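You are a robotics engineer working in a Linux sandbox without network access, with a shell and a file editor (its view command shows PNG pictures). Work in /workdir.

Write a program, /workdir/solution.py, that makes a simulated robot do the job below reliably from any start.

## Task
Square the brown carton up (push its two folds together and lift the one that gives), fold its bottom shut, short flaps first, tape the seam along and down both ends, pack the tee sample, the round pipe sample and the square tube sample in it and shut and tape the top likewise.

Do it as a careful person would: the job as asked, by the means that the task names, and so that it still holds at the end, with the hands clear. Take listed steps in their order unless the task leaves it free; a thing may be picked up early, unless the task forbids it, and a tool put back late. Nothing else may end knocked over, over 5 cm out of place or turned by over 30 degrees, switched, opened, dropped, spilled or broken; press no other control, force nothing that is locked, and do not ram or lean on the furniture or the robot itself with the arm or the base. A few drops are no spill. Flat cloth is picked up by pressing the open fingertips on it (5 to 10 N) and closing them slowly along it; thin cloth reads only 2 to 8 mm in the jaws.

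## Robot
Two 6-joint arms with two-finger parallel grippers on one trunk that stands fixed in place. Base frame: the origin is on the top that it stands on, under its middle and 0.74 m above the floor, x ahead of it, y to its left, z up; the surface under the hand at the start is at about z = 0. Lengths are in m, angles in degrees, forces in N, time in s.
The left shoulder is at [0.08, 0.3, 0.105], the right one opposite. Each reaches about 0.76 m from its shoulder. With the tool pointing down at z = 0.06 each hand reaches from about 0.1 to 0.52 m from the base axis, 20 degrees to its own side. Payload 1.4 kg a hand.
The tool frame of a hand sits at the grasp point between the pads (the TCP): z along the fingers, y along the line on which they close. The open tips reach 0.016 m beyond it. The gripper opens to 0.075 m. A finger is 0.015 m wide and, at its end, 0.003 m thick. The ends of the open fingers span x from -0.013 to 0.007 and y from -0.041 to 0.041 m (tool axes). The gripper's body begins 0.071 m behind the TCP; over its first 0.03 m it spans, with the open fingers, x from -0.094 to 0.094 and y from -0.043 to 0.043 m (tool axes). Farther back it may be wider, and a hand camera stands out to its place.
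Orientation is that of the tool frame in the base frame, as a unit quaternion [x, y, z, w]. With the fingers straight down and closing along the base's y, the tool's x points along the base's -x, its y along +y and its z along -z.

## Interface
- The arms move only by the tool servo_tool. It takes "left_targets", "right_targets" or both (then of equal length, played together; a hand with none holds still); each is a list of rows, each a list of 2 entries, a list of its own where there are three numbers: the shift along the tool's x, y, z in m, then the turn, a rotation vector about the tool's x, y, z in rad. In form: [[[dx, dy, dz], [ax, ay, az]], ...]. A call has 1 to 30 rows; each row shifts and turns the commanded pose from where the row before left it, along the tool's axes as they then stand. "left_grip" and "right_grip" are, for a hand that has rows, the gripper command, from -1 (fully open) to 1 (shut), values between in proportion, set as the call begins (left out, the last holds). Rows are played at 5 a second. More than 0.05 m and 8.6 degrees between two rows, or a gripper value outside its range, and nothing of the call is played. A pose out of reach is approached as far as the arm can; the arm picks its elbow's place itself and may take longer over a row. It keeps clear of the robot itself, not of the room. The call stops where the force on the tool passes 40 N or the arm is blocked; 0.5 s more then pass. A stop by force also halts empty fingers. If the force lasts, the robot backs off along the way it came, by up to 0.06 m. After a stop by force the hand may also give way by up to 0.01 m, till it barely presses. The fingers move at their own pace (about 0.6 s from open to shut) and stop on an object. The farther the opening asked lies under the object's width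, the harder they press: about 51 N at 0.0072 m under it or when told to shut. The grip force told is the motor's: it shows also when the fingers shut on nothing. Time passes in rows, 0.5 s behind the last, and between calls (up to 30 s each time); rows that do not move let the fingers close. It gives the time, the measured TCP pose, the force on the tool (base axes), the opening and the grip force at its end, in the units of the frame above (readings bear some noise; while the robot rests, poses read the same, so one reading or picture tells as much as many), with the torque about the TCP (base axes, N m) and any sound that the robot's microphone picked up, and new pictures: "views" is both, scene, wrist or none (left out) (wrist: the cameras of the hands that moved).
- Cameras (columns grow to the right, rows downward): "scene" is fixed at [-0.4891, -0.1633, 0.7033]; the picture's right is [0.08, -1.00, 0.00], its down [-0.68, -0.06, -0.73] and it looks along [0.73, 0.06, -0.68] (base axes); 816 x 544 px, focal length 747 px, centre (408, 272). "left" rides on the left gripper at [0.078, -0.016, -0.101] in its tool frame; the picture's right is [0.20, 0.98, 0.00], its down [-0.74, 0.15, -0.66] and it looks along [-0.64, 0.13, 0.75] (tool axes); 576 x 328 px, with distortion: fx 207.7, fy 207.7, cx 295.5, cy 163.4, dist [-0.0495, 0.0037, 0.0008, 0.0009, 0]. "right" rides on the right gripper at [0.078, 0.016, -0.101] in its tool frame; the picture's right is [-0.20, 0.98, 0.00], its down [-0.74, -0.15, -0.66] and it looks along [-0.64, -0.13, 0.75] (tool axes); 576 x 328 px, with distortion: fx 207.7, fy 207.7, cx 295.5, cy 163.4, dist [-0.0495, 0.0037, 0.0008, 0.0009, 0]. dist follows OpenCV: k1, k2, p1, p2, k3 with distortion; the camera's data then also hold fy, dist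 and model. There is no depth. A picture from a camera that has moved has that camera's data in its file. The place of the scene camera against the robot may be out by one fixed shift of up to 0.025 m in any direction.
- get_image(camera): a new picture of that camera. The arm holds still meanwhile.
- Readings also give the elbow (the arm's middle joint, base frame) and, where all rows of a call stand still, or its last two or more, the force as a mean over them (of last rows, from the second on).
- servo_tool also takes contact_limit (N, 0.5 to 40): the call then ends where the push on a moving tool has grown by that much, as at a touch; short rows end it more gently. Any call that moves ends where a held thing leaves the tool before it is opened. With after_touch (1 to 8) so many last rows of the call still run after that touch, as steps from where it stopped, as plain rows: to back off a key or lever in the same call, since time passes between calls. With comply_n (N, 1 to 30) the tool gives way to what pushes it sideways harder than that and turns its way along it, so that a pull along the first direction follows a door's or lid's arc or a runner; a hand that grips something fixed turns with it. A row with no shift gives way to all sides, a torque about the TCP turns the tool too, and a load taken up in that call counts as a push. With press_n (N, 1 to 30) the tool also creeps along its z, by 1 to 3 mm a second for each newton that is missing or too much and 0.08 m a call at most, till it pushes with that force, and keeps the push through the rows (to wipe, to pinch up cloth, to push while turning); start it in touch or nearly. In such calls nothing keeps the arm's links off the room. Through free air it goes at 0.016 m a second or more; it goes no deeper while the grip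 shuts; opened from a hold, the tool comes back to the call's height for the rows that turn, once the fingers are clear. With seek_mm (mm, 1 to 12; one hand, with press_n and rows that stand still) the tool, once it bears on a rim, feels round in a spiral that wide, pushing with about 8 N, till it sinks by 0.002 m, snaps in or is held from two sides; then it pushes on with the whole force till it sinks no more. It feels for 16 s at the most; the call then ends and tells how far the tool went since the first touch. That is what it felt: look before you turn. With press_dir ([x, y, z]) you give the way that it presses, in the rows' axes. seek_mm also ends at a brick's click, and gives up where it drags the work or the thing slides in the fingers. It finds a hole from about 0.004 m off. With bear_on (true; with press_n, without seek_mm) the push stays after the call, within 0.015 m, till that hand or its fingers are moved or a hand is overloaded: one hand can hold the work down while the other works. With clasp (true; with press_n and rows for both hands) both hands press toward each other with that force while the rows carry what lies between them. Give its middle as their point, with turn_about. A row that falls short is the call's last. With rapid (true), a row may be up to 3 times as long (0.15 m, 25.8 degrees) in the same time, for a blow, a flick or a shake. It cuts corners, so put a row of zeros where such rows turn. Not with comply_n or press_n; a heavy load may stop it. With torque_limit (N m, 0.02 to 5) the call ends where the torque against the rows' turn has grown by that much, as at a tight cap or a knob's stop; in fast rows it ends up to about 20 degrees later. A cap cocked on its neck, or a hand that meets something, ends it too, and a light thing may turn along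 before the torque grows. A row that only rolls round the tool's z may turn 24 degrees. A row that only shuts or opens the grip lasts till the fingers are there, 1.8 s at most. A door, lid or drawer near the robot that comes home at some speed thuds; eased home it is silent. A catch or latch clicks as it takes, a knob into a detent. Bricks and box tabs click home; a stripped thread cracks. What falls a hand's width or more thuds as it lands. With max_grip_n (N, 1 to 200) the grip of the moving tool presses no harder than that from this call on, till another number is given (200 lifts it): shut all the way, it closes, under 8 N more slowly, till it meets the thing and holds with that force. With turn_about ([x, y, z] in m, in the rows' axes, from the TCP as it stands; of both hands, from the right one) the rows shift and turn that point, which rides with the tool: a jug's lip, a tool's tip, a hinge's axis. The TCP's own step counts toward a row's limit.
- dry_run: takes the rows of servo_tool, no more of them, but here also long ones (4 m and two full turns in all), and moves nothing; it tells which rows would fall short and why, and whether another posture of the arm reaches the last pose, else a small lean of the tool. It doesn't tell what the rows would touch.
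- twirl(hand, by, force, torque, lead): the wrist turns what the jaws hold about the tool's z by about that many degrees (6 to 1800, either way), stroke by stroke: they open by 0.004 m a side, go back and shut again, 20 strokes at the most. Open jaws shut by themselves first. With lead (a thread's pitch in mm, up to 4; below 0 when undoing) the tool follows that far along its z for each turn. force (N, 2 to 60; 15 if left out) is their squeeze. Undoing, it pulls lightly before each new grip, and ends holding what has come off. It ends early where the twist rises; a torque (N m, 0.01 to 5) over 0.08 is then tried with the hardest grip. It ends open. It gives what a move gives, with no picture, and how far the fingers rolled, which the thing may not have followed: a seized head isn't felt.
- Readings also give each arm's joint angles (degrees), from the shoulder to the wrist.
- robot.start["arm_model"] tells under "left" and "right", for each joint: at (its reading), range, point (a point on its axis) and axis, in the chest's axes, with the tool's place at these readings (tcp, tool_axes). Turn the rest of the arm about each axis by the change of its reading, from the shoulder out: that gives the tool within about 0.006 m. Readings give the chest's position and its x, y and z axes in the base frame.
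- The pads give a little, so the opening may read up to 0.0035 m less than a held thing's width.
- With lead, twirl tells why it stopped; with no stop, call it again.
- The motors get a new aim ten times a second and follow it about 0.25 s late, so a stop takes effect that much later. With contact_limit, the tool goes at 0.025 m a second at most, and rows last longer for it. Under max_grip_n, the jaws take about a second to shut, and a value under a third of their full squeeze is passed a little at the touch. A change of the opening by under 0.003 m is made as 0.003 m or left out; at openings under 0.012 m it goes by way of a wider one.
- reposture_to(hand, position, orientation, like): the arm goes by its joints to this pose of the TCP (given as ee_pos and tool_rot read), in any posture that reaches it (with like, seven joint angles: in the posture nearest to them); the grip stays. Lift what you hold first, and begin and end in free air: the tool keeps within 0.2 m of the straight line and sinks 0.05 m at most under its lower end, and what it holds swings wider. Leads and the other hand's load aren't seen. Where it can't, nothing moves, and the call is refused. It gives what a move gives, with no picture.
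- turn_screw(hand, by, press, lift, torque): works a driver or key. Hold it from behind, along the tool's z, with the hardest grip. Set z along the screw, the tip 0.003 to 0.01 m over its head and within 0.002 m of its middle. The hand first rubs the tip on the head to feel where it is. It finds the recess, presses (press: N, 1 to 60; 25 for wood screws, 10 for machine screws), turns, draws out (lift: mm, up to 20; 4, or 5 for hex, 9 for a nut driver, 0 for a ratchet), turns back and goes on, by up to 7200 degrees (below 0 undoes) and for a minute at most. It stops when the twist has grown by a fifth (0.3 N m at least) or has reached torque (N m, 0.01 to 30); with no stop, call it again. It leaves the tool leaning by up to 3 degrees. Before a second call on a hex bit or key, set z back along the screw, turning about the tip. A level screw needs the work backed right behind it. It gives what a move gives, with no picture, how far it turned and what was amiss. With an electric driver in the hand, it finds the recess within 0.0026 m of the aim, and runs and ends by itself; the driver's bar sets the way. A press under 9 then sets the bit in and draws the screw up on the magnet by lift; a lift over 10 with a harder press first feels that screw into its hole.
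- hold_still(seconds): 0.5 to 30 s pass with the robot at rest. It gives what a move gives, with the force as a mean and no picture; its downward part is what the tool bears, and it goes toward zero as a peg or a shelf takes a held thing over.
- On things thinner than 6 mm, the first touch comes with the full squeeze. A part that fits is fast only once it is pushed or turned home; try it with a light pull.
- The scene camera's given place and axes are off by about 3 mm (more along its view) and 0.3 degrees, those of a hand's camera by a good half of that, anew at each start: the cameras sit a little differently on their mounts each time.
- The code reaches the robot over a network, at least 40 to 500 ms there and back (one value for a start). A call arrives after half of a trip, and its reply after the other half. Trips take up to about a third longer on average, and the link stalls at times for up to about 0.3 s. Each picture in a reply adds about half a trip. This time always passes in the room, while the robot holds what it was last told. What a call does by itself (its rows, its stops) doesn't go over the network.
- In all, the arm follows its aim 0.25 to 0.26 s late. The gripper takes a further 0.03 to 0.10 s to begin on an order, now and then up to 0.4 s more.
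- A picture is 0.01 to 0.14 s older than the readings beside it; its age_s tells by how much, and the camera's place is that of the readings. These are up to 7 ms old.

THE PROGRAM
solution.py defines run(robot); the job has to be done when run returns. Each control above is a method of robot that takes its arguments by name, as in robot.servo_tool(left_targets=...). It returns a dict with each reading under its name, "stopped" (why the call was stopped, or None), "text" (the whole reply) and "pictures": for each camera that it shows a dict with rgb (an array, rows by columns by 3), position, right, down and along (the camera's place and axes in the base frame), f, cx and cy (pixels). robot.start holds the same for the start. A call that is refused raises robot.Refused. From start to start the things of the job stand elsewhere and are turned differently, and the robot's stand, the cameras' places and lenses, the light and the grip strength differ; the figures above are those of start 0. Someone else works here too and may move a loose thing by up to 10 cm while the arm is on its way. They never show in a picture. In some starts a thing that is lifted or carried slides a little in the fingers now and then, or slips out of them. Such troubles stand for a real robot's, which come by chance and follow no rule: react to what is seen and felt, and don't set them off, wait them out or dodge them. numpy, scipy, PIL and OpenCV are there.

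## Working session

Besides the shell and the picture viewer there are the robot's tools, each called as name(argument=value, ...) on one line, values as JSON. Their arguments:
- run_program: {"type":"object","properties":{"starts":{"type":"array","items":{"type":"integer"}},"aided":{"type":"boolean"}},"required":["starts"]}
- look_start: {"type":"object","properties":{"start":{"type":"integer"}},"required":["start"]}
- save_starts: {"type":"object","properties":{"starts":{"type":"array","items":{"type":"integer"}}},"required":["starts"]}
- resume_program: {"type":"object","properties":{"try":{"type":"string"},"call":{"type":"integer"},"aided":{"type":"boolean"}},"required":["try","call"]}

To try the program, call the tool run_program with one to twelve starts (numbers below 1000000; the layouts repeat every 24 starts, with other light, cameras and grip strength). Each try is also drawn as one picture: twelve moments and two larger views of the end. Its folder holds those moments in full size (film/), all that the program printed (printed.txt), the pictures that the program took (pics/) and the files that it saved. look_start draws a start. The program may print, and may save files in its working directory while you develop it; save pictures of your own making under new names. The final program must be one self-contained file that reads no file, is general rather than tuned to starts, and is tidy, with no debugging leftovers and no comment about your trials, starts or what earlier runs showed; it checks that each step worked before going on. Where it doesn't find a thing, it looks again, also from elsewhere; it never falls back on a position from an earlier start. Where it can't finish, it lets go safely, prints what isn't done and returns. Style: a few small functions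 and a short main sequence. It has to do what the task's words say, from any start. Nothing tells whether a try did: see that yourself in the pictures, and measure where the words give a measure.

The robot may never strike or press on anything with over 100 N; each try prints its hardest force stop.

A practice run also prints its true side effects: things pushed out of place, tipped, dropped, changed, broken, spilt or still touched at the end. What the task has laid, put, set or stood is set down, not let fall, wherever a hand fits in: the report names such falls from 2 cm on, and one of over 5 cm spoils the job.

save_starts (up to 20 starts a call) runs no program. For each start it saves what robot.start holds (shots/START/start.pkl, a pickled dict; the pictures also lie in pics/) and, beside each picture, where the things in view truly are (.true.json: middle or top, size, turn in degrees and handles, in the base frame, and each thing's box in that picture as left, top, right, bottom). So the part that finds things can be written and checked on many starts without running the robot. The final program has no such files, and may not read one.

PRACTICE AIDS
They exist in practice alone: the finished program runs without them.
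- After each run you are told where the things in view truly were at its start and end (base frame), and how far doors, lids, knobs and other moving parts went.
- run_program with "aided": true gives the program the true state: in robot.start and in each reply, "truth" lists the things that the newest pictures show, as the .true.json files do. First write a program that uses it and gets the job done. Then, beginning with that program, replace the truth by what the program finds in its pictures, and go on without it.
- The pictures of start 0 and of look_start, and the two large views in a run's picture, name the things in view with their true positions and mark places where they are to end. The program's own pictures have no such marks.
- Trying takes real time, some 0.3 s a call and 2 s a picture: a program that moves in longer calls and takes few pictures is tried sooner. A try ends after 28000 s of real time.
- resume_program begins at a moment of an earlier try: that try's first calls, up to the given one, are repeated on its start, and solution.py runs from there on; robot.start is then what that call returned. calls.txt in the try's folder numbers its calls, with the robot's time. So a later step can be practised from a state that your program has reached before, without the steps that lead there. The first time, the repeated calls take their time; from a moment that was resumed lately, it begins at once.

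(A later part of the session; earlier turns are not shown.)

View /tmp/ends.png

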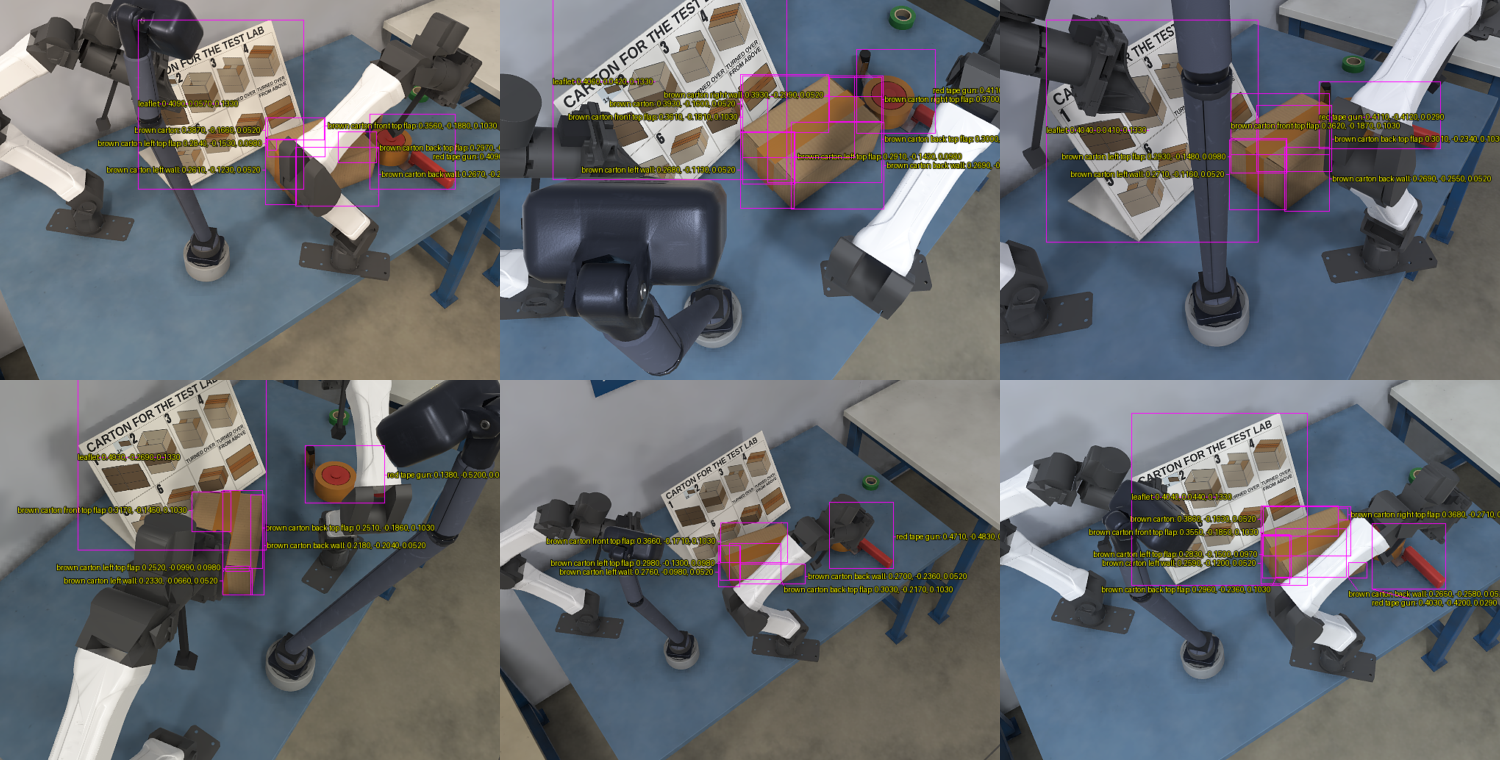

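```bash
cd /workdir; cat dev/vw.py; for s in 4 5 7 8 11 15 17 18; do echo "-- $s"; awk '/#tint/{t=$0} /== s5|== s11|does not cover/{print substr($0,1,12), t}' runs/088_start$s/printed.txt; done
```

```text
# vw.py RUN call,call.. : montage of the raw views of those calls
import sys,pickle,glob,cv2,numpy as np
lg=pickle.load(open(sorted(glob.glob('/workdir/runs/'+sys.argv[1]+'*'))[0]+'/log.pkl','rb'));ns=eval('list('+sys.argv[2]+')' if 'range' in sys.argv[2] else sys.argv[2]+',')
ims=[]
for n,name,p,_ in lg['views']:
    if n in ns:
        im=cv2.imdecode(p['rgb'],1)[...,::-1].copy()
        if name=='scene': im=cv2.resize(im[60:470,150:816] if len(sys.argv)<4 else im,(576,328),interpolation=cv2.INTER_AREA)
        cv2.putText(im,f'{n} {name}',(4,14),0,.5,(0,255,255),1);ims.append(im)
c=2 if len(ims)in(2,4) else 3
while len(ims)%c: ims.append(ims[0]*0)
cv2.imwrite('/workdir/viz/a.png',np.vstack([np.hstack(ims[i:i+c]) for i in range(0,len(ims),c)]))
-- 4
== s5 @682 t #tint (5,4,5,5,7,6,6,6,6,7,7,7,7,7,7,7,7,7,7,7,7,7,7,7,7)
== s11 @1307 #tint (8,8,9,9,7,7,7,7,7,7,7,7,7,7,7,7,7,7,7,7,7,5,5,5,4)
-- 5
== s5 @639 t #tint (5,5,5,5,7,8,7,8,8,8,8,7,7,6,6,6,6,6,6,6,6,7,7,6,6)
== s11 @1357 #tint (5,5,5,5,8,8,8,7,7,7,7,7,7,6,6,6,6,6,6,6,6,5,4,3,3)
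-- 7
TROUBLE #770 #tint (4,4,5,5,6,5,5,5,6,6,7,7,6,6,6,6,6,6,6,6,6,2,0,0,0)
== s5 @935 t #tint (5,5,5,5,6,5,5,6,6,6,6,6,6,6,6,6,6,6,6,6,5,7,7,7,7)
-- 8
== s5 @683 t #tint (5,5,5,5,5,5,6,6,6,6,7,6,6,6,6,6,6,6,6,6,6,7,7,7,7)
== s11 @1342 #tint (7,8,9,9,6,6,7,7,7,7,7,7,7,7,6,7,7,7,7,6,7,7,6,6,6)
-- 11
== s5 @708 t #tint (6,6,6,6,7,7,7,8,8,8,9,8,8,9,8,8,8,8,8,8,8,8,8,8,8)
== s11 @1286 #tint (6,6,6,5,6,7,6,6,6,6,6,6,6,6,6,6,6,5,5,5,5,8,8,8,8)
-- 15
== s5 @715 t #tint (4,4,5,5,6,6,6,7,7,7,7,7,7,7,7,7,7,7,7,7,7,7,7,7,7)
== s11 @1383 #tint (4,5,5,5,7,7,6,7,7,7,6,7,7,7,7,7,7,7,7,7,7,6,6,6,6)
-- 17
== s5 @717 t #tint (5,4,5,5,5,6,5,5,5,6,7,6,6,6,6,6,6,6,6,6,6,8,8,8,8)
-- 18
== s5 @656 t #tint (4,4,4,5,6,6,6,6,6,6,6,6,7,7,7,6,6,7,6,6,6,7,7,7,7)
== s11 @1284 #tint (7,7,8,8,7,6,7,7,7,7,7,7,6,6,6,6,6,6,6,7,6,7,3,3,3)
```

```bash
cd /workdir; python3 dev/vw.py 088_start4 "range(1285,1308)"; cp viz/a.png /tmp/a1.png; python3 dev/vw.py 088_start7 "range(752,771)"; python3 -c "
import cv2,numpy as np
a=cv2.imread('/tmp/a1.png');b=cv2.imread('/workdir/viz/a.png');print(a.shape,b.shape)
cv2.imwrite('/tmp/a1.png',cv2.resize(a,None,fx=.8,fy=.8,interpolation=cv2.INTER_AREA))"
```

```text
(984, 1728, 3) (984, 1728, 3)
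```

View /tmp/a1.png

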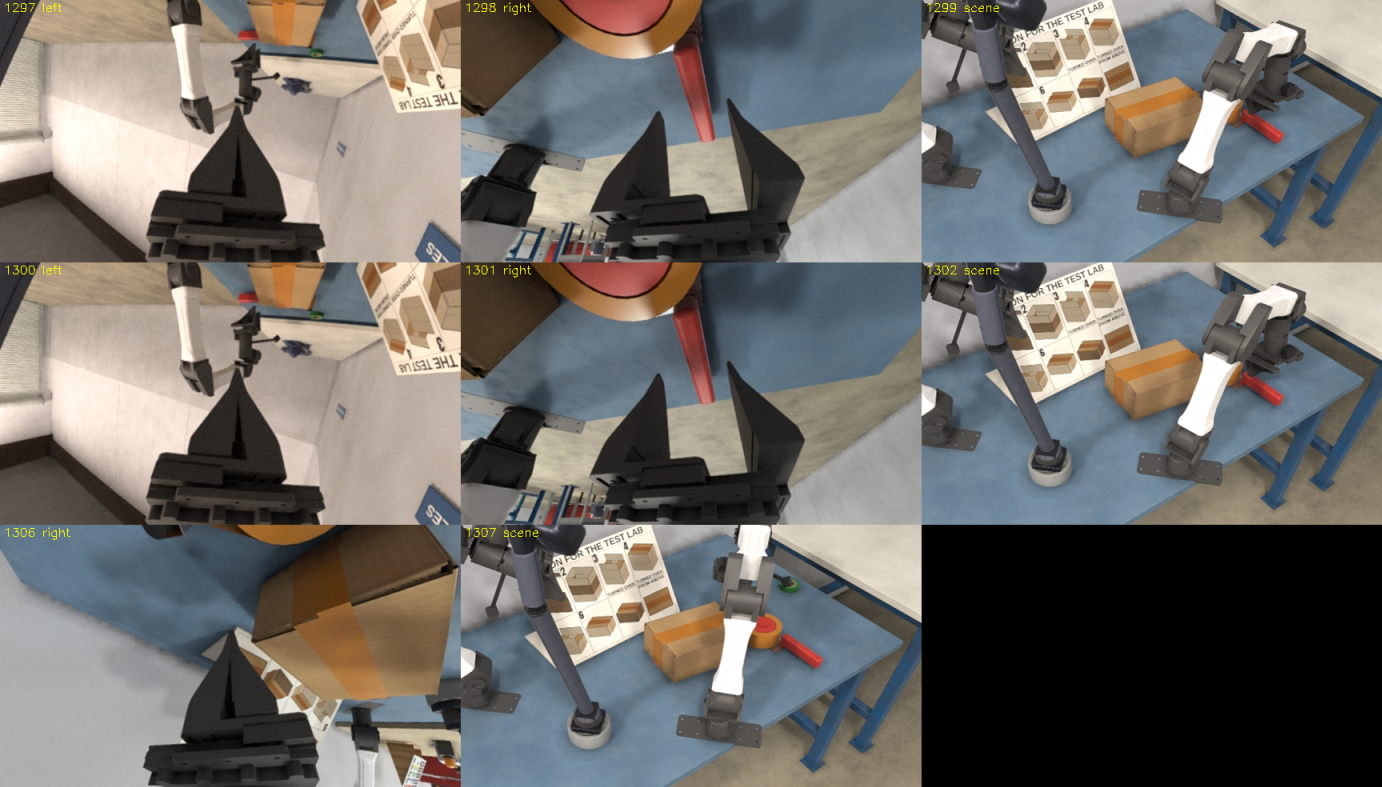

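```bash
cd /workdir && wc -l src/*.py && cat mk.sh && cat dev/j0.py && cat src/a_geo.py
```

```text
   288 src/a_geo.py
   210 src/b_see.py
   326 src/c_bot.py
   217 src/d_things.py
   140 src/e_survey.py
   194 src/f_handle.py
   283 src/g_square.py
   209 src/h_flaps.py
   162 src/i_tape.py
   220 src/j_bench.py
    42 src/k_pack.py
    75 src/y_main.py
  2366 total
#!/bin/bash
# mk.sh [-r RUN MARK] files...   (RUN = prefix of run dirs; states of all its starts are embedded)
cd /workdir; cat src/[a-y]_*.py dev/harness.py > solution.py
if [ "$1" = -r ]; then python3 - "$2" "$3" >> solution.py <<'P'
import sys,glob,pickle,zlib,base64
o=[]
for d in sorted(x for p in sys.argv[1].split(',') for x in glob.glob('/workdir/runs/'+p+'*')):
    s=pickle.load(open(d+'/log.pkl','rb'))['marks'].get(sys.argv[2])
    if s: o.append(base64.b64encode(zlib.compress(pickle.dumps(s))));print(d.split('/')[-1],'call',s['n'],file=sys.stderr)
print('STATES=%r'%o)
P
shift 3; fi
cat "$@" >> solution.py; python3 -c "import ast;ast.parse(open('/workdir/solution.py').read())"
OOPS=3;LAST=99
"""Square a flat carton up, shut and tape its bottom, pack three samples, shut and tape its top."""
from contextlib import suppress
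from copy import copy
from itertools import combinations, product

import cv2
import numpy as np
from scipy.linalg import block_diag
from scipy.spatial import ConvexHull
from scipy.spatial.transform import Rotation

rad, deg, norm = np.radians, np.degrees, np.linalg.norm


class Trouble(Exception):
    """A step did not work."""


class Blocked(Trouble):
    """A hand cannot get where it should; nothing has moved."""


class Short(Trouble):
    """A hand fell short of a pose without meeting anything."""


# ---------------------------------------------------------------- geometry (m, degrees, 4x4 poses)

def V(*a):
    return np.stack(np.broadcast_arrays(*a), -1).astype(float)


def unit(v):
    return np.asarray(v, float) / norm(v)


def wrap(a, period=360):
    return (a + period / 2) % period - period / 2


def turn(axis, angle):
    i, j = (axis + 1) % 3, (axis + 2) % 3
    M = np.zeros(np.shape(angle) + (3, 3))
    M[..., axis, axis] = 1
    M[..., i, i] = M[..., j, j] = np.cos(rad(angle))
    M[..., j, i] = np.sin(rad(angle))
    M[..., i, j] = -M[..., j, i]
    return M


def rx(a):
    return turn(0, a)


def ry(a):
    return turn(1, a)


def rz(a):
    return turn(2, a)


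def rot(v):
    return Rotation.from_rotvec(v).as_matrix()


def rotvec(M):
    return Rotation.from_matrix(M).as_rotvec()


def T(p=(0, 0, 0), axes=np.eye(3)):
    M = np.zeros(np.broadcast_shapes(np.shape(p)[:-1], np.shape(axes)[:-2]) + (4, 4))
    M[..., :3, :3], M[..., :3, 3], M[..., 3, 3] = axes, p, 1
    return M


def inv(M):
    return np.linalg.inv(M)


def xf(M, P):
    """Points P, given in the frame (or frames) M, in the outer frame."""
    P = np.asarray(P, float)
    return P @ np.swapaxes(M[..., :3, :3], -1, -2) + (M[..., None, :3, 3] if P.ndim > 1 else M[..., :3, 3])


def shift(M, d):
    return T(d) @ M


def frame(z, x):
    z = unit(z)
    x = unit(np.asarray(x, float) - z * (z @ np.asarray(x, float)))
    return np.stack([x, np.cross(z, x), z], 1)


def flat(x, y, yaw, z=0):
    return T(V(x, y, z), rz(yaw))


def yaw_of(M):
    return deg(np.arctan2(M[1, 0], M[0, 0]))


def lerp(A, B, t):
    return T(A[:3, 3] + (B[:3, 3] - A[:3, 3]) * t, A[:3, :3] @ rot(rotvec(A[:3, :3].T @ B[:3, :3]) * t))


def dist(A, B):
    return norm(A[:3, 3] - B[:3, 3]), deg(norm(rotvec(A[:3, :3].T @ B[:3, :3])))


def line(A, B, step=.03, angle=7):
    d, a = dist(A, B)
    n = max(1, int(np.ceil(max(d / step, a / angle))))
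    return [lerp(A, B, (i + 1) / n) for i in range(n)]


def to_segment(P, A, B):
    d = (B - A)[..., None, :]
    P = P - A[..., None, :]
    t = np.clip((P * d).sum(-1) / (d * d).sum(-1), 0, 1)
    return norm(P - t[..., None] * d, axis=-1)


def solid(M, normals, offsets):
    """A convex obstacle: its outward normals and their offsets."""
    N = np.asarray(normals, float) @ M[:3, :3].T
    return N, np.asarray(offsets, float) + N @ M[:3, 3]


def box(M, lo, hi):
    return solid(M, np.vstack([np.eye(3), -np.eye(3)]), np.r_[hi, -np.asarray(lo)])


def outside(P, radii, solids):
    """How far the balls P stay outside the solids."""
    gaps = [((P @ N.T - d).max(-1) - radii).min(-1) for N, d in solids]
    return np.min(gaps + [np.ones(P.shape[:-2])], 0)


def grid(*axes):
    return np.array(np.meshgrid(*axes), float).reshape(len(axes), -1).T


def optimise(score, middle, span, step, count):
    """The numbers within the span around the middle for which score(*numbers) is highest."""
    rng = np.random.default_rng(0)
    tries = middle + np.vstack([0 * span, rng.uniform(-1, 1, (count, len(span))) * span])
    for size in (.8, .55, .35, .2, .1, 0):
        best = tries[np.argsort(-score(*tries.T))[:30]]
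        tries = np.vstack([best, np.repeat(best, 12, 0) + rng.normal(size=(12 * len(best), len(span))) * step * size])
        tries = np.clip(tries, middle - span, middle + span)
    return tries[0]


def choose(room, usual, span, enough=.025):
    """Numbers near the usual ones for which room(*numbers) is enough, or else as large as can be."""
    usual, span = V(*usual), V(*span)
    return optimise(lambda *x: np.minimum(room(*x), enough) - .008 * norm((V(*x) - usual) / span, axis=-1),
                    usual, span, span / 3, 800)


# ---------------------------------------------------------------- the arms

L, R = 'left', 'right'
OTHER = {L: R, R: L}
BUILT = {L: V(.06, .3, .105), R: V(.06, -.3, .105)}
BASE = dict(BUILT)                              # where the arms stand by the latest pictures
LO = {L: V(-173, -88, 2, -88, -88, -118), R: V(-148, -88, 2, -88, -88, -118)}
HI = {L: V(148, 118, 175, 88, 88, 118), R: V(173, 118, 175, 88, 88, 118)}
UPPER, FORE, BEND, LINK = .264, np.hypot(.245, .06), deg(np.arctan2(.06, .245)), .074
FLANGE, REACH = ry(90), V(.044, 0, .1663)
STIFF = V(80, 80, 80, 10, 10, 10)               # N m per rad
BIAS = V(3, 3, 3, 12, 12, 6)                    # the most by which a joint's aim is corrected
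END = V(.002, 0, .016)                          # the end of the shut fingers
TIP = T(-END)
X, Y, Z = np.eye(3)


def pointing(head, pitch, roll=0):
    """Axes of a tool that points toward head and down by pitch; unrolled, its camera is underneath."""
    return rz(head) @ ry(pitch) @ rx(roll) @ FLANGE


def tip(S, p, *angles):
    """The tool pose that has the fingers' end at p, pointing so, in the frame S."""
    return S @ T(p, pointing(*angles)) @ TIP


def chain(h, q):
    """Tool pose and shoulder, elbow and the two wrist points, for one or many sets of joint angles."""
    q1, q2, q3, q4, q5, q6 = np.moveaxis(q, -1, 0)
    A = rz(q1)
    B = A @ ry(q2 + q3 + q4 - 90)
    s = BASE[h] + A[..., 0] * .02
    e = s + (A @ ry(q2))[..., 2] * UPPER
    w = e + (A @ ry(q2 + q3 - BEND))[..., 2] * FORE
    c = w + B[..., 0] * LINK
    axes = B @ rz(-q5) @ rx(q6) @ FLANGE
    return T(c + axes @ REACH, axes), s, e, w, c


def fk(h, q):
    return chain(h, np.asarray(q, float))[0]


def ik(h, M):
    """Joint angles for one or many tool poses, and how far they stay within the limits."""
    M = np.asarray(M)
    c = M[..., :3, 3] - M[..., :3, :3] @ REACH - BASE[h]
    q1 = deg(np.arctan2(c[..., 1], c[..., 0]))
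    A = rz(-q1) @ M[..., :3, :3] @ FLANGE.T
    q5 = -deg(np.arcsin(np.clip(A[..., 1, 0], -1, 1)))
    pitch = wrap(deg(np.arctan2(-A[..., 2, 0], A[..., 0, 0])) - 60) + 60
    A = rz(q5) @ ry(-pitch) @ A
    radius = np.hypot(c[..., 0], c[..., 1])
    out = radius - .02 - LINK * np.cos(rad(pitch))
    up = c[..., 2] + LINK * np.sin(rad(pitch))
    span = np.hypot(out, up)
    g = np.arccos(np.clip((span ** 2 - UPPER ** 2 - FORE ** 2) / (2 * UPPER * FORE), -1, 1))
    q2 = deg(np.arctan2(out, up) - np.arctan2(FORE * np.sin(g), UPPER + FORE * np.cos(g)))
    q3 = deg(g) + BEND
    q = np.stack([q1, q2, q3, pitch + 90 - q2 - q3, q5, deg(np.arctan2(A[..., 2, 1], A[..., 1, 1]))], -1)
    return q, np.min([np.minimum(q - LO[h], HI[h] - q).min(-1), (UPPER + FORE - span) * 1000, (radius - .05) * 400], 0)


def jacobian(h, q):
    M, s, e, w, c = chain(h, q)
    side = rz(q[..., 0])[..., 1]
    axes, points = (np.stack(np.broadcast_arrays(*rows), -1) for rows in (
        (Z, side, side, side, np.cross(side, c - w) / LINK, M[..., :3, 2]), (BASE[h], s, e, w, c, c)))
    return np.concatenate([np.cross(axes, M[..., :3, 3:] - points, axis=-2), axes], -2)


def lead(h, q, force, at=END):
    """By how much the joints must be aimed beyond q to exert the force at this point of the tool."""
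    force, arm = np.broadcast_arrays(force, fk(h, q)[..., :3, :3] @ at)
    wrench = np.concatenate([force, np.cross(arm, force)], -1)
    return deg((wrench[..., None] * jacobian(h, q)).sum(-2) / STIFF)


def slack(q):
    """How far friction leaves each joint behind its aim. It grows with the weight that the joint bears."""
    out = np.sin(rad(np.cumsum(q[..., 1:4], -1) - (0, BEND, 0)))
    borne = abs(out @ [(0, 1, 0, 0, 0, 0), (0, .53, .65, 0, 0, 0), (0, .15, .2, .45, 0, 0)])
    return V(.36, .2, .3, .85, .82, .8) + borne


def joint_line(h, a, b, pace):
    """Tool poses along a straight line of the joints."""
    probe = fk(h, np.linspace(a, b, 21))
    n = 20 / pace * max(max(d / .04, t / 7.5) for d, t in map(dist, probe, probe[1:]))
    return list(fk(h, np.linspace(a, b, int(n) + 3))[1:])


def hand_balls(h, gap):
    """Centres and radii of balls that fill the hand, the two fingertips first."""
    g, k = gap / 2, .016 if h == R else -.016
    half = [(0, g, .004, .011), (-.018, g + .005, -.04, .026), (-.06, .025, -.074, .035)]
    return np.array([(x, y * side, z, r) for x, y, z, r in half for side in (1, -1)]
                    + [(.08, k, -.11, .024), (.03, 0, -.1, .02), (-.044, 0, -.14, .04)])


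def skim(h, axes, normal):
    """By how many degrees the shut hand stands off a face with this normal that its fingertips touch."""
    k = .016 if h == R else -.016
    corners = np.vstack([grid([.007, -.06], [-.027, .027], [-.052]), grid([-.094], [-.043, .043], [-.065]),
                         grid([.1], [k - .022, k + .022], [-.1])]) - END
    return deg(np.arcsin(((corners / norm(corners, axis=1)[:, None]) @ np.swapaxes(axes, -1, -2) @ normal).min(-1)))


def arm_balls(h, q, hand):
    """Centres and radii of balls that fill the hand (first) and the arm, with shoulder and elbow."""
    M, s, e, w, c = chain(h, q)
    links = [c, w] + [e + (w - e) * t for t in np.arange(0, 1, .17)] + [s + (e - s) * t for t in (.2, .45, .7)]
    P = np.concatenate([xf(M, hand[:, :3]), np.stack(links, -2)], -2)
    return P, np.r_[hand[:, 3], .042, .042, [.035] * 9], s, e


def stand():
    """Ends and radii of the camera post and of the feet of the arms."""
    return {'foot': (0 * Z, .055 * Z, .048), 'pole': (.1 * Z, V(-.195, 0, .6), .035),
            **{h: (p - .105 * Z, p - .015 * Z, .065) for h, p in BASE.items()}}


def off_stand(P, radii):
    return {k: to_segment(P, a, b) - r - radii for k, (a, b, r) in stand().items()}
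```

```bash
cd /workdir && cat src/c_bot.py
```

```text
# ---------------------------------------------------------------- moving

NOTHING = np.zeros((0, 4))


def jaws(gap):
    return 1 - gap / .0375


class Bot:
    """Moves the two soft arms, allowing for their friction, their misreadings and the forces that they are to exert."""

    def __init__(self, robot):
        self.robot, self.now = robot, robot.start
        BASE.update(BUILT)
        self.fix, self.tints, ties = 0 * DOUBT, {}, np.diag(DOUBT)
        for h in BASE:                                   # the misreadings cancel where the hands begin
            i = SLOT[h]
            ties[i + 6:i + 9, i:i + 6] = -jacobian(h, self.read_joints(h))[:3] * rad(DOUBT[i:i + 6])
        self.doubt = self.prior = ties @ ties.T
        self.sent = {h: self.reading(h) for h in BASE}   # as commanded
        self.goal = {h: self.pose(h) for h in BASE}      # as meant
        self.side = {h: np.zeros(6) for h in BASE}       # which way each joint went last
        self.bias = {h: np.zeros((2, 6)) for h in BASE}  # corrections to each joint's aim, and to its slack
        self.push = {h: [] for h in BASE}                # (force, its point in the tool frame)
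        self.borne = {h: [] for h in BASE}               # likewise, for the weight of what the hand holds
        self.load = dict.fromkeys(BASE, NOTHING)         # balls that fill what the hand holds
        self.solids = {}

    def call(self, control, **args):
        try:
            reply = getattr(self.robot, control)(**args)
        except self.robot.Refused as why:
            raise Trouble(f'refused: {why}')
        if control not in ('get_image', 'dry_run'):
            self.now = reply
        return reply

    def reading(self, h):
        return T(self.now[h + '_ee_pos'], Rotation.from_quat(self.now[h + '_tool_rot']).as_matrix())

    def offsets(self, h):
        return self.fix[SLOT[h]:][:6]

    def read_joints(self, h):
        return ik(h, shift(self.reading(h), BASE[h] - BUILT[h]))[0]

    def joints(self, h):
        return self.read_joints(h) + self.offsets(h)

    def pose(self, h):
        return fk(h, self.joints(h))

    def gap(self, h):
        return self.now[h + '_finger_gap']

    def view(self, name, picture):
        view = View(name, picture, *((self.reading(name), self.read_joints(name)) if name in BASE else ()))
        view.pose = view.camera(self.fix)
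        balls = [[(*p, r + .006) for p in np.linspace(a, b, 16)] for a, b, r in stand().values()]
        balls.append([(-.2, 0, .64, .09)])
        for h in BASE:
            P, r, _, _ = self.balls(h, self.joints(h))
            balls.append(np.c_[P, r + .012][np.r_[9:len(r) - 11, -9:0] if h == name else slice(None)])
        view.mask(np.vstack(balls), self.gap(name) if name in BASE else 0)
        known = self.tints.get(name, (.1, self.tints.get('scene', (0, 1))[1]))
        self.tints[name] = max(known, view.white_balance(), key=lambda tint: tint[0])
        view.sort(self.tints[name][1])
        return view

    def look(self, *cameras):
        return [self.view(c, self.call('get_image', camera=c)['pictures'][c]) for c in cameras or SLOT]

    def align(self, views):
        for view in views:
            view.pose = view.camera(self.fix)

    def correct(self, fix, doubt):
        """Takes over a better guess at the misreadings."""
        for h in BASE:
            q = ik(h, self.goal[h])[0] + fix[SLOT[h]:][:6] - self.offsets(h)
            BASE[h] = BUILT[h] + fix[SLOT[h] + 6:][:3]
            self.goal[h] = fk(h, q)
        self.fix, self.doubt = fix, doubt + np.diag(DOUBT ** 2) * .001

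    def leads(self, h, path):
        """Joint angles along the path, and how far beyond them to aim against friction and for the hand's push."""
        joints, margin = ik(h, [self.goal[h]] + path)
        if margin[1:].min() < -2:
            raise Blocked(f'the {h} hand cannot reach there')
        sides = [self.side[h]]
        for step in np.diff(joints, axis=0):
            sides.append(np.clip(sides[-1] + step / .2, -1, 1))
        self.side[h], q, (bias, more) = sides[-1], joints[1:], self.bias[h]
        return q, (slack(q) + more) * sides[1:] + bias + sum(lead(h, q, *p) for p in self.push[h] + self.borne[h])

    def rows(self, aims):
        """The arguments that take the hands through these poses."""
        return {h + '_targets': [[D[:3, 3].tolist(), rotvec(D[:3, :3]).tolist()]
                                 for D in inv([self.sent[h], *poses[:-1]]) @ poses] for h, poses in aims.items()}

    def aims(self, paths):
        """What to command for the paths, leading them by less where the robot would not allow it."""
        def led(share):
            return {h: shift(fk(h, np.clip(q + ahead * share - self.offsets(h), LO[h], HI[h])), BUILT[h] - BASE[h])
                    for h, (q, ahead) in plan.items()}

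        plan = {h: self.leads(h, path) for h, path in paths.items()}
        roomy = min(self.own_room(h, q + ahead).min() for h, (q, ahead) in plan.items()) > .015
        for share in (1, .85, .7, .5, .3):
            some = {h: poses[::-1 - len(poses) // 30][::-1] for h, poses in led(share + .05).items()}
            if roomy or 'short by' not in self.call('dry_run', **self.rows(some))['text']:
                return led(share)
        raise Blocked('the arms would meet the robot')

    def play(self, paths, grips=()):
        """Plays a list of poses for one hand or both."""
        n = max(map(len, paths.values()))
        aims = self.aims({h: list(p) + [p[-1]] * (n - len(p)) for h, p in paths.items()})
        poses = {h: [self.sent[h]] for h in paths}
        for i in range(n):
            k = max(len(line(poses[h][-1], aims[h][i], .048, 8.3)) for h in paths)
            for h, done in poses.items():
                done += [lerp(done[-1], aims[h][i], (j + 1) / k) for j in range(k)]
        self.goal.update({h: path[-1] for h, path in paths.items()})
        for i in range(1, len(poses[h]), 30):
            part = {h: poses[h][i:i + 30] for h in paths}
            reply = self.call('servo_tool', **self.rows(part), **{h + '_grip': g for h, g in dict(grips).items()})
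            self.sent.update({h: part[h][-1] for h in paths})
            if reply['stopped'] or 'approached as far' in reply['text']:
                sagged = 'blocked' in reply['text'] and any(self.borne[h] and not self.push[h] for h in paths)
                for h in paths:
                    self.resume(h)
                raise Trouble(reply['stopped']) if reply['stopped'] and not sagged else Short('a hand fell short')

    def resume(self, h):
        """Starts afresh from where the hand is, after a call that ended early."""
        self.relax(h)
        self.sent[h], self.goal[h] = self.reading(h), self.pose(h)
        self.call('reposture_to', hand=h, position=self.now[h + '_ee_pos'], orientation=self.now[h + '_tool_rot'])

    def move(self, h, goal, step=.03, wait=0, grip=None):
        self.play({h: line(self.goal[h], goal, step) + [goal] * wait}, {} if grip is None else {h: grip})

    def moves(self, goals, step=.03):
        self.play({h: line(self.goal[h], goal, step) for h, goal in goals.items()})

    def nudge(self, h, d, step=.03):
        self.move(h, shift(self.goal[h], d), step)

    def hold(self, rows=3):
        """Both hands stay, with whatever push they have been given."""
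        self.play({h: [self.goal[h]] * rows for h in BASE})

    def grip(self, h, value):
        with suppress(Short):
            self.move(h, self.goal[h], wait=3, grip=value)

    def press(self, h, force, at=END):
        self.push[h] = [(force, at)]
        self.move(h, self.goal[h], wait=2)

    def lag(self, h):
        return ik(h, self.goal[h])[0] - self.joints(h)

    def settle(self, *hands):
        """Takes out what is left between the goals and the readings."""
        for _ in range(3):
            hands = [h for h in hands if (V(*dist(self.pose(h), self.goal[h])) > (.0012, 1)).any()]
            for h in hands:
                lag = self.lag(h) * (abs(self.lag(h)) > .12)
                self.bias[h] += .4 * lag * (np.ones(6), self.side[h])
                self.side[h] = np.where(lag, np.sign(lag), self.side[h])
            if hands:
                self.play({h: [self.goal[h]] for h in hands})

    def follow(self, paths, within=.005, tries=4):
        """Plays the paths against some load, and pushes on till these hands have got to their ends."""
        rest = {h: [self.goal[h]] for h in BASE if self.push[h]}
        for _ in range(tries):
            self.play({**rest, **paths})
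            for h in paths:
                self.bias[h][0] = np.clip(self.bias[h][0] + .7 * self.lag(h), -BIAS, BIAS)
            if all(dist(self.pose(h), self.goal[h])[0] < within for h in paths):
                return True
            paths = {h: [self.goal[h]] for h in paths}
        return False

    def relax(self, *hands):
        for h in hands:
            self.push[h], self.bias[h] = [], np.zeros((2, 6))

    def touch(self, h, goal, early=.008, far=.02):
        """Creeps to the goal and on until something holds the hand back; gives the pose there."""
        way = unit(goal[:3, 3] - self.goal[h][:3, 3])
        self.move(h, shift(goal, -way * early), .008)
        least = np.inf
        for _ in range(int((early + far) / .004) + 1):
            lag = (self.goal[h] - self.pose(h))[:3, 3] @ way
            least = min(least, lag)
            if lag - least > .005:
                break
            self.nudge(h, way * .004, .002)
        return self.pose(h)

    def balls(self, h, q, gap=None):
        return arm_balls(h, q, np.vstack([hand_balls(h, self.gap(h) if gap is None else gap), self.load[h]]))

    def obstacles(self, skip=()):
        return [part for name, parts in self.solids.items() if name not in skip for part in parts]

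    def apart(self, h, q, others, gap=None):
        """How far the arm stays from the other one at any of these poses of its hand."""
        P, r, _, _ = self.balls(h, q, gap)
        Q, t, _, _ = self.balls(OTHER[h], ik(OTHER[h], others)[0], gap)
        return (norm(P[..., None, None, :] - Q, axis=-1) - r[:, None, None] - t).min((-1, -2, -3)) - .015

    def own_room(self, h, q, gap=None, alone=False):
        """How far the arm stays from the robot itself at one or many sets of joint angles."""
        P, r, s, e = self.balls(h, q, gap)
        fixed = off_stand(P, r)
        own = np.minimum(fixed.pop(h), to_segment(P, s, e) - .039 - r)[..., :-11]
        gaps = [g.min(-1) for g in fixed.values()] + [own.min(-1) - .005]
        return np.min(gaps if alone else gaps + [self.apart(h, q, [self.goal[OTHER[h]]], gap)], 0)

    def room(self, h, q, skip=(), gap=None, more=(), tips=0):
        """How much room the arm has all round; tips is added to that of the fingertips and under what they hold."""
        P, r, _, _ = self.balls(h, q, gap)
        r[:2] -= tips
        things = outside(P, r, self.obstacles(skip) + list(more))
        r[9:-11] -= 2 * tips
        return np.min([self.own_room(h, q, gap, 'arm' in skip), things, (P[..., 2] - r).min(-1) + .008], 0)

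    def fit(self, h, poses, skip=(), gap=0, more=(), force=None):
        """How well the arm fits at all of these tool poses, also while it exerts the force: above 0 where it does."""
        q, margin = ik(h, np.stack(np.broadcast_arrays(*poses), -3))
        gaps = [(margin - 3) / 400, self.room(h, q, skip, gap, more, .03)]
        if force is not None:
            q = q + lead(h, q, force[..., None, :])
            gaps += [self.own_room(h, q, gap, True) + .01, (np.minimum(q - LO[h], HI[h] - q).min(-1) + 3) / 400]
        return np.min(gaps, 0).min(-1)

    def route(self, h, a, z, gap):
        """Joint angles to pass on a free way from a to z."""
        ends = [(self.room(h, q, gap=gap), fk(h, q)[:3, 3]) for q in (a, z)]

        def free(u, v, need):
            q = np.linspace(u, v, 30)
            M, _, _, _, c = chain(h, q)
            for room, p in ends:
                need = np.minimum(need, room - .003 + .2 * norm(M[..., :3, 3] - p, axis=-1))
            outward = ((c - BASE[h]) * rz(q[..., 0])[..., 0]).sum(-1)
            return ((self.room(h, q, gap=gap) > need) & (outward > .048) & (q[..., 2] > min(21, a[2], z[2]) - 1)).all(0)

        if free(a, z, .03):
            return [z]
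        rng, weight = np.random.default_rng(0), V(1.5, 1.5, 1, .6, .5, .4)
        for need, spread in ((.035, .8), (.03, 1.3), (.022, 1), (.015, 1.5), (.008, 1), (.002, .6)):
            via = a + (z - a) * rng.choice([0, .3, .5, .7, 1], (1500, 1))
            via += (rng.normal(size=via.shape) * 22 + V(0, -12, -6, 0, 0, 0)) * spread * rng.uniform(.2, 1, (1500, 1))
            via = np.clip(via, LO[h] + 8, HI[h] - 8)
            via = via[self.room(h, via, gap=gap) > need][:250]
            first, last = via[free(via * 0 + a, via, need)], via[free(via, via * 0 + z, need)]
            u, v = np.repeat(first, len(last), 0), np.tile(last, (len(first), 1))
            cost = sum(norm(d * weight, axis=-1) for d in (u - a, v - u, z - v))
            for batch in np.array_split(np.argsort(cost)[:600], 6) if len(cost) > 5 else ():
                good = batch[free(u[batch], v[batch], need)]
                if len(good):
                    return [u[good[0]], v[good[0]], z]
        raise Blocked(f'no free way for the {h} hand')

    def back_off(self, h):
        """Moves the hand a little in the way that gives it most room."""
        ways = grid(*[(-1, 0, 1)] * 3)
        poses = shift(self.goal[h], ways / norm(ways, axis=1).clip(1)[:, None] * V(.008, .016, .03)[:, None, None])
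        q, margin = ik(h, poses)
        room = np.minimum(self.room(h, q), np.where(margin < min(3, margin[0, 13] - .5), -1, 1))
        self.move(h, poses[-1, (room.sum(0) + .002 * ways[:, 2]).argmax()], .012)

    def travel(self, h, goal, gap=None):
        """Goes to the goal by a way that keeps clear of everything known. Where it falls short, it sets out anew."""
        for _ in range(2):
            with suppress(Short):
                return self.set_out(h, goal, gap)
            with suppress(Short):
                self.back_off(h)
        self.set_out(h, goal, gap)

    def set_out(self, h, goal, gap):
        z, margin = ik(h, goal)
        if margin < 0:
            raise Blocked(f'the {h} hand cannot reach there')
        for _ in range(2):
            if self.room(h, ik(h, self.goal[h])[0]) < 0 and dist(self.goal[h], goal)[0] > .03:
                self.back_off(h)
        way = [ik(h, self.goal[h])[0]]
        way += self.route(h, way[0], z, gap)
        self.bias[h] *= 0
        pace = 1 / (1 + sum(norm(force) for force, _ in self.borne[h]) / 4)
        path = [M for u, v in zip(way, way[1:]) for M in joint_line(h, u, v, pace)] + [goal]
        if gap is None or abs(gap - self.gap(h)) < .003:
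            return self.play({h: path})
        self.play({h: path[:3]})
        self.play({h: path[2:]}, {h: jaws(gap)})

    def peer(self, h, target, way, distance=.3, roll=0):
        """Brings the hand's camera to look at the target, about along the way."""
        k = .016 if h == R else -.016

        def pose(head, pitch, roll, d, aside):
            A = pointing(head, pitch, roll)
            ray = (A @ rx(aside)) @ unit((-.39, -k * 8, .91))
            return T(target - ray * d[..., None] - A @ V(.078, k, -.101), A), ray

        def room(*x):
            M, ray = pose(*x)
            q = ik(h, M)[0]
            gaps = [self.fit(h, [M], gap=None), self.apart(h, q, [self.goal[OTHER[h]]]) - .03,
                    np.minimum(q[:, 2] - 35, 150 - q[:, 2]) / 400]
            return np.min(gaps, 0).clip(max=.04) + .07 * (ray @ unit(way) - 1)

        head = deg(np.arctan2(*(target - BASE[h])[1::-1]))
        x = choose(room, (head, 60, roll, distance, 0), (120, 70, 120, .08, 32), .04)
        self.travel(h, pose(*x)[0], None if len(self.load[h]) else 0)
```

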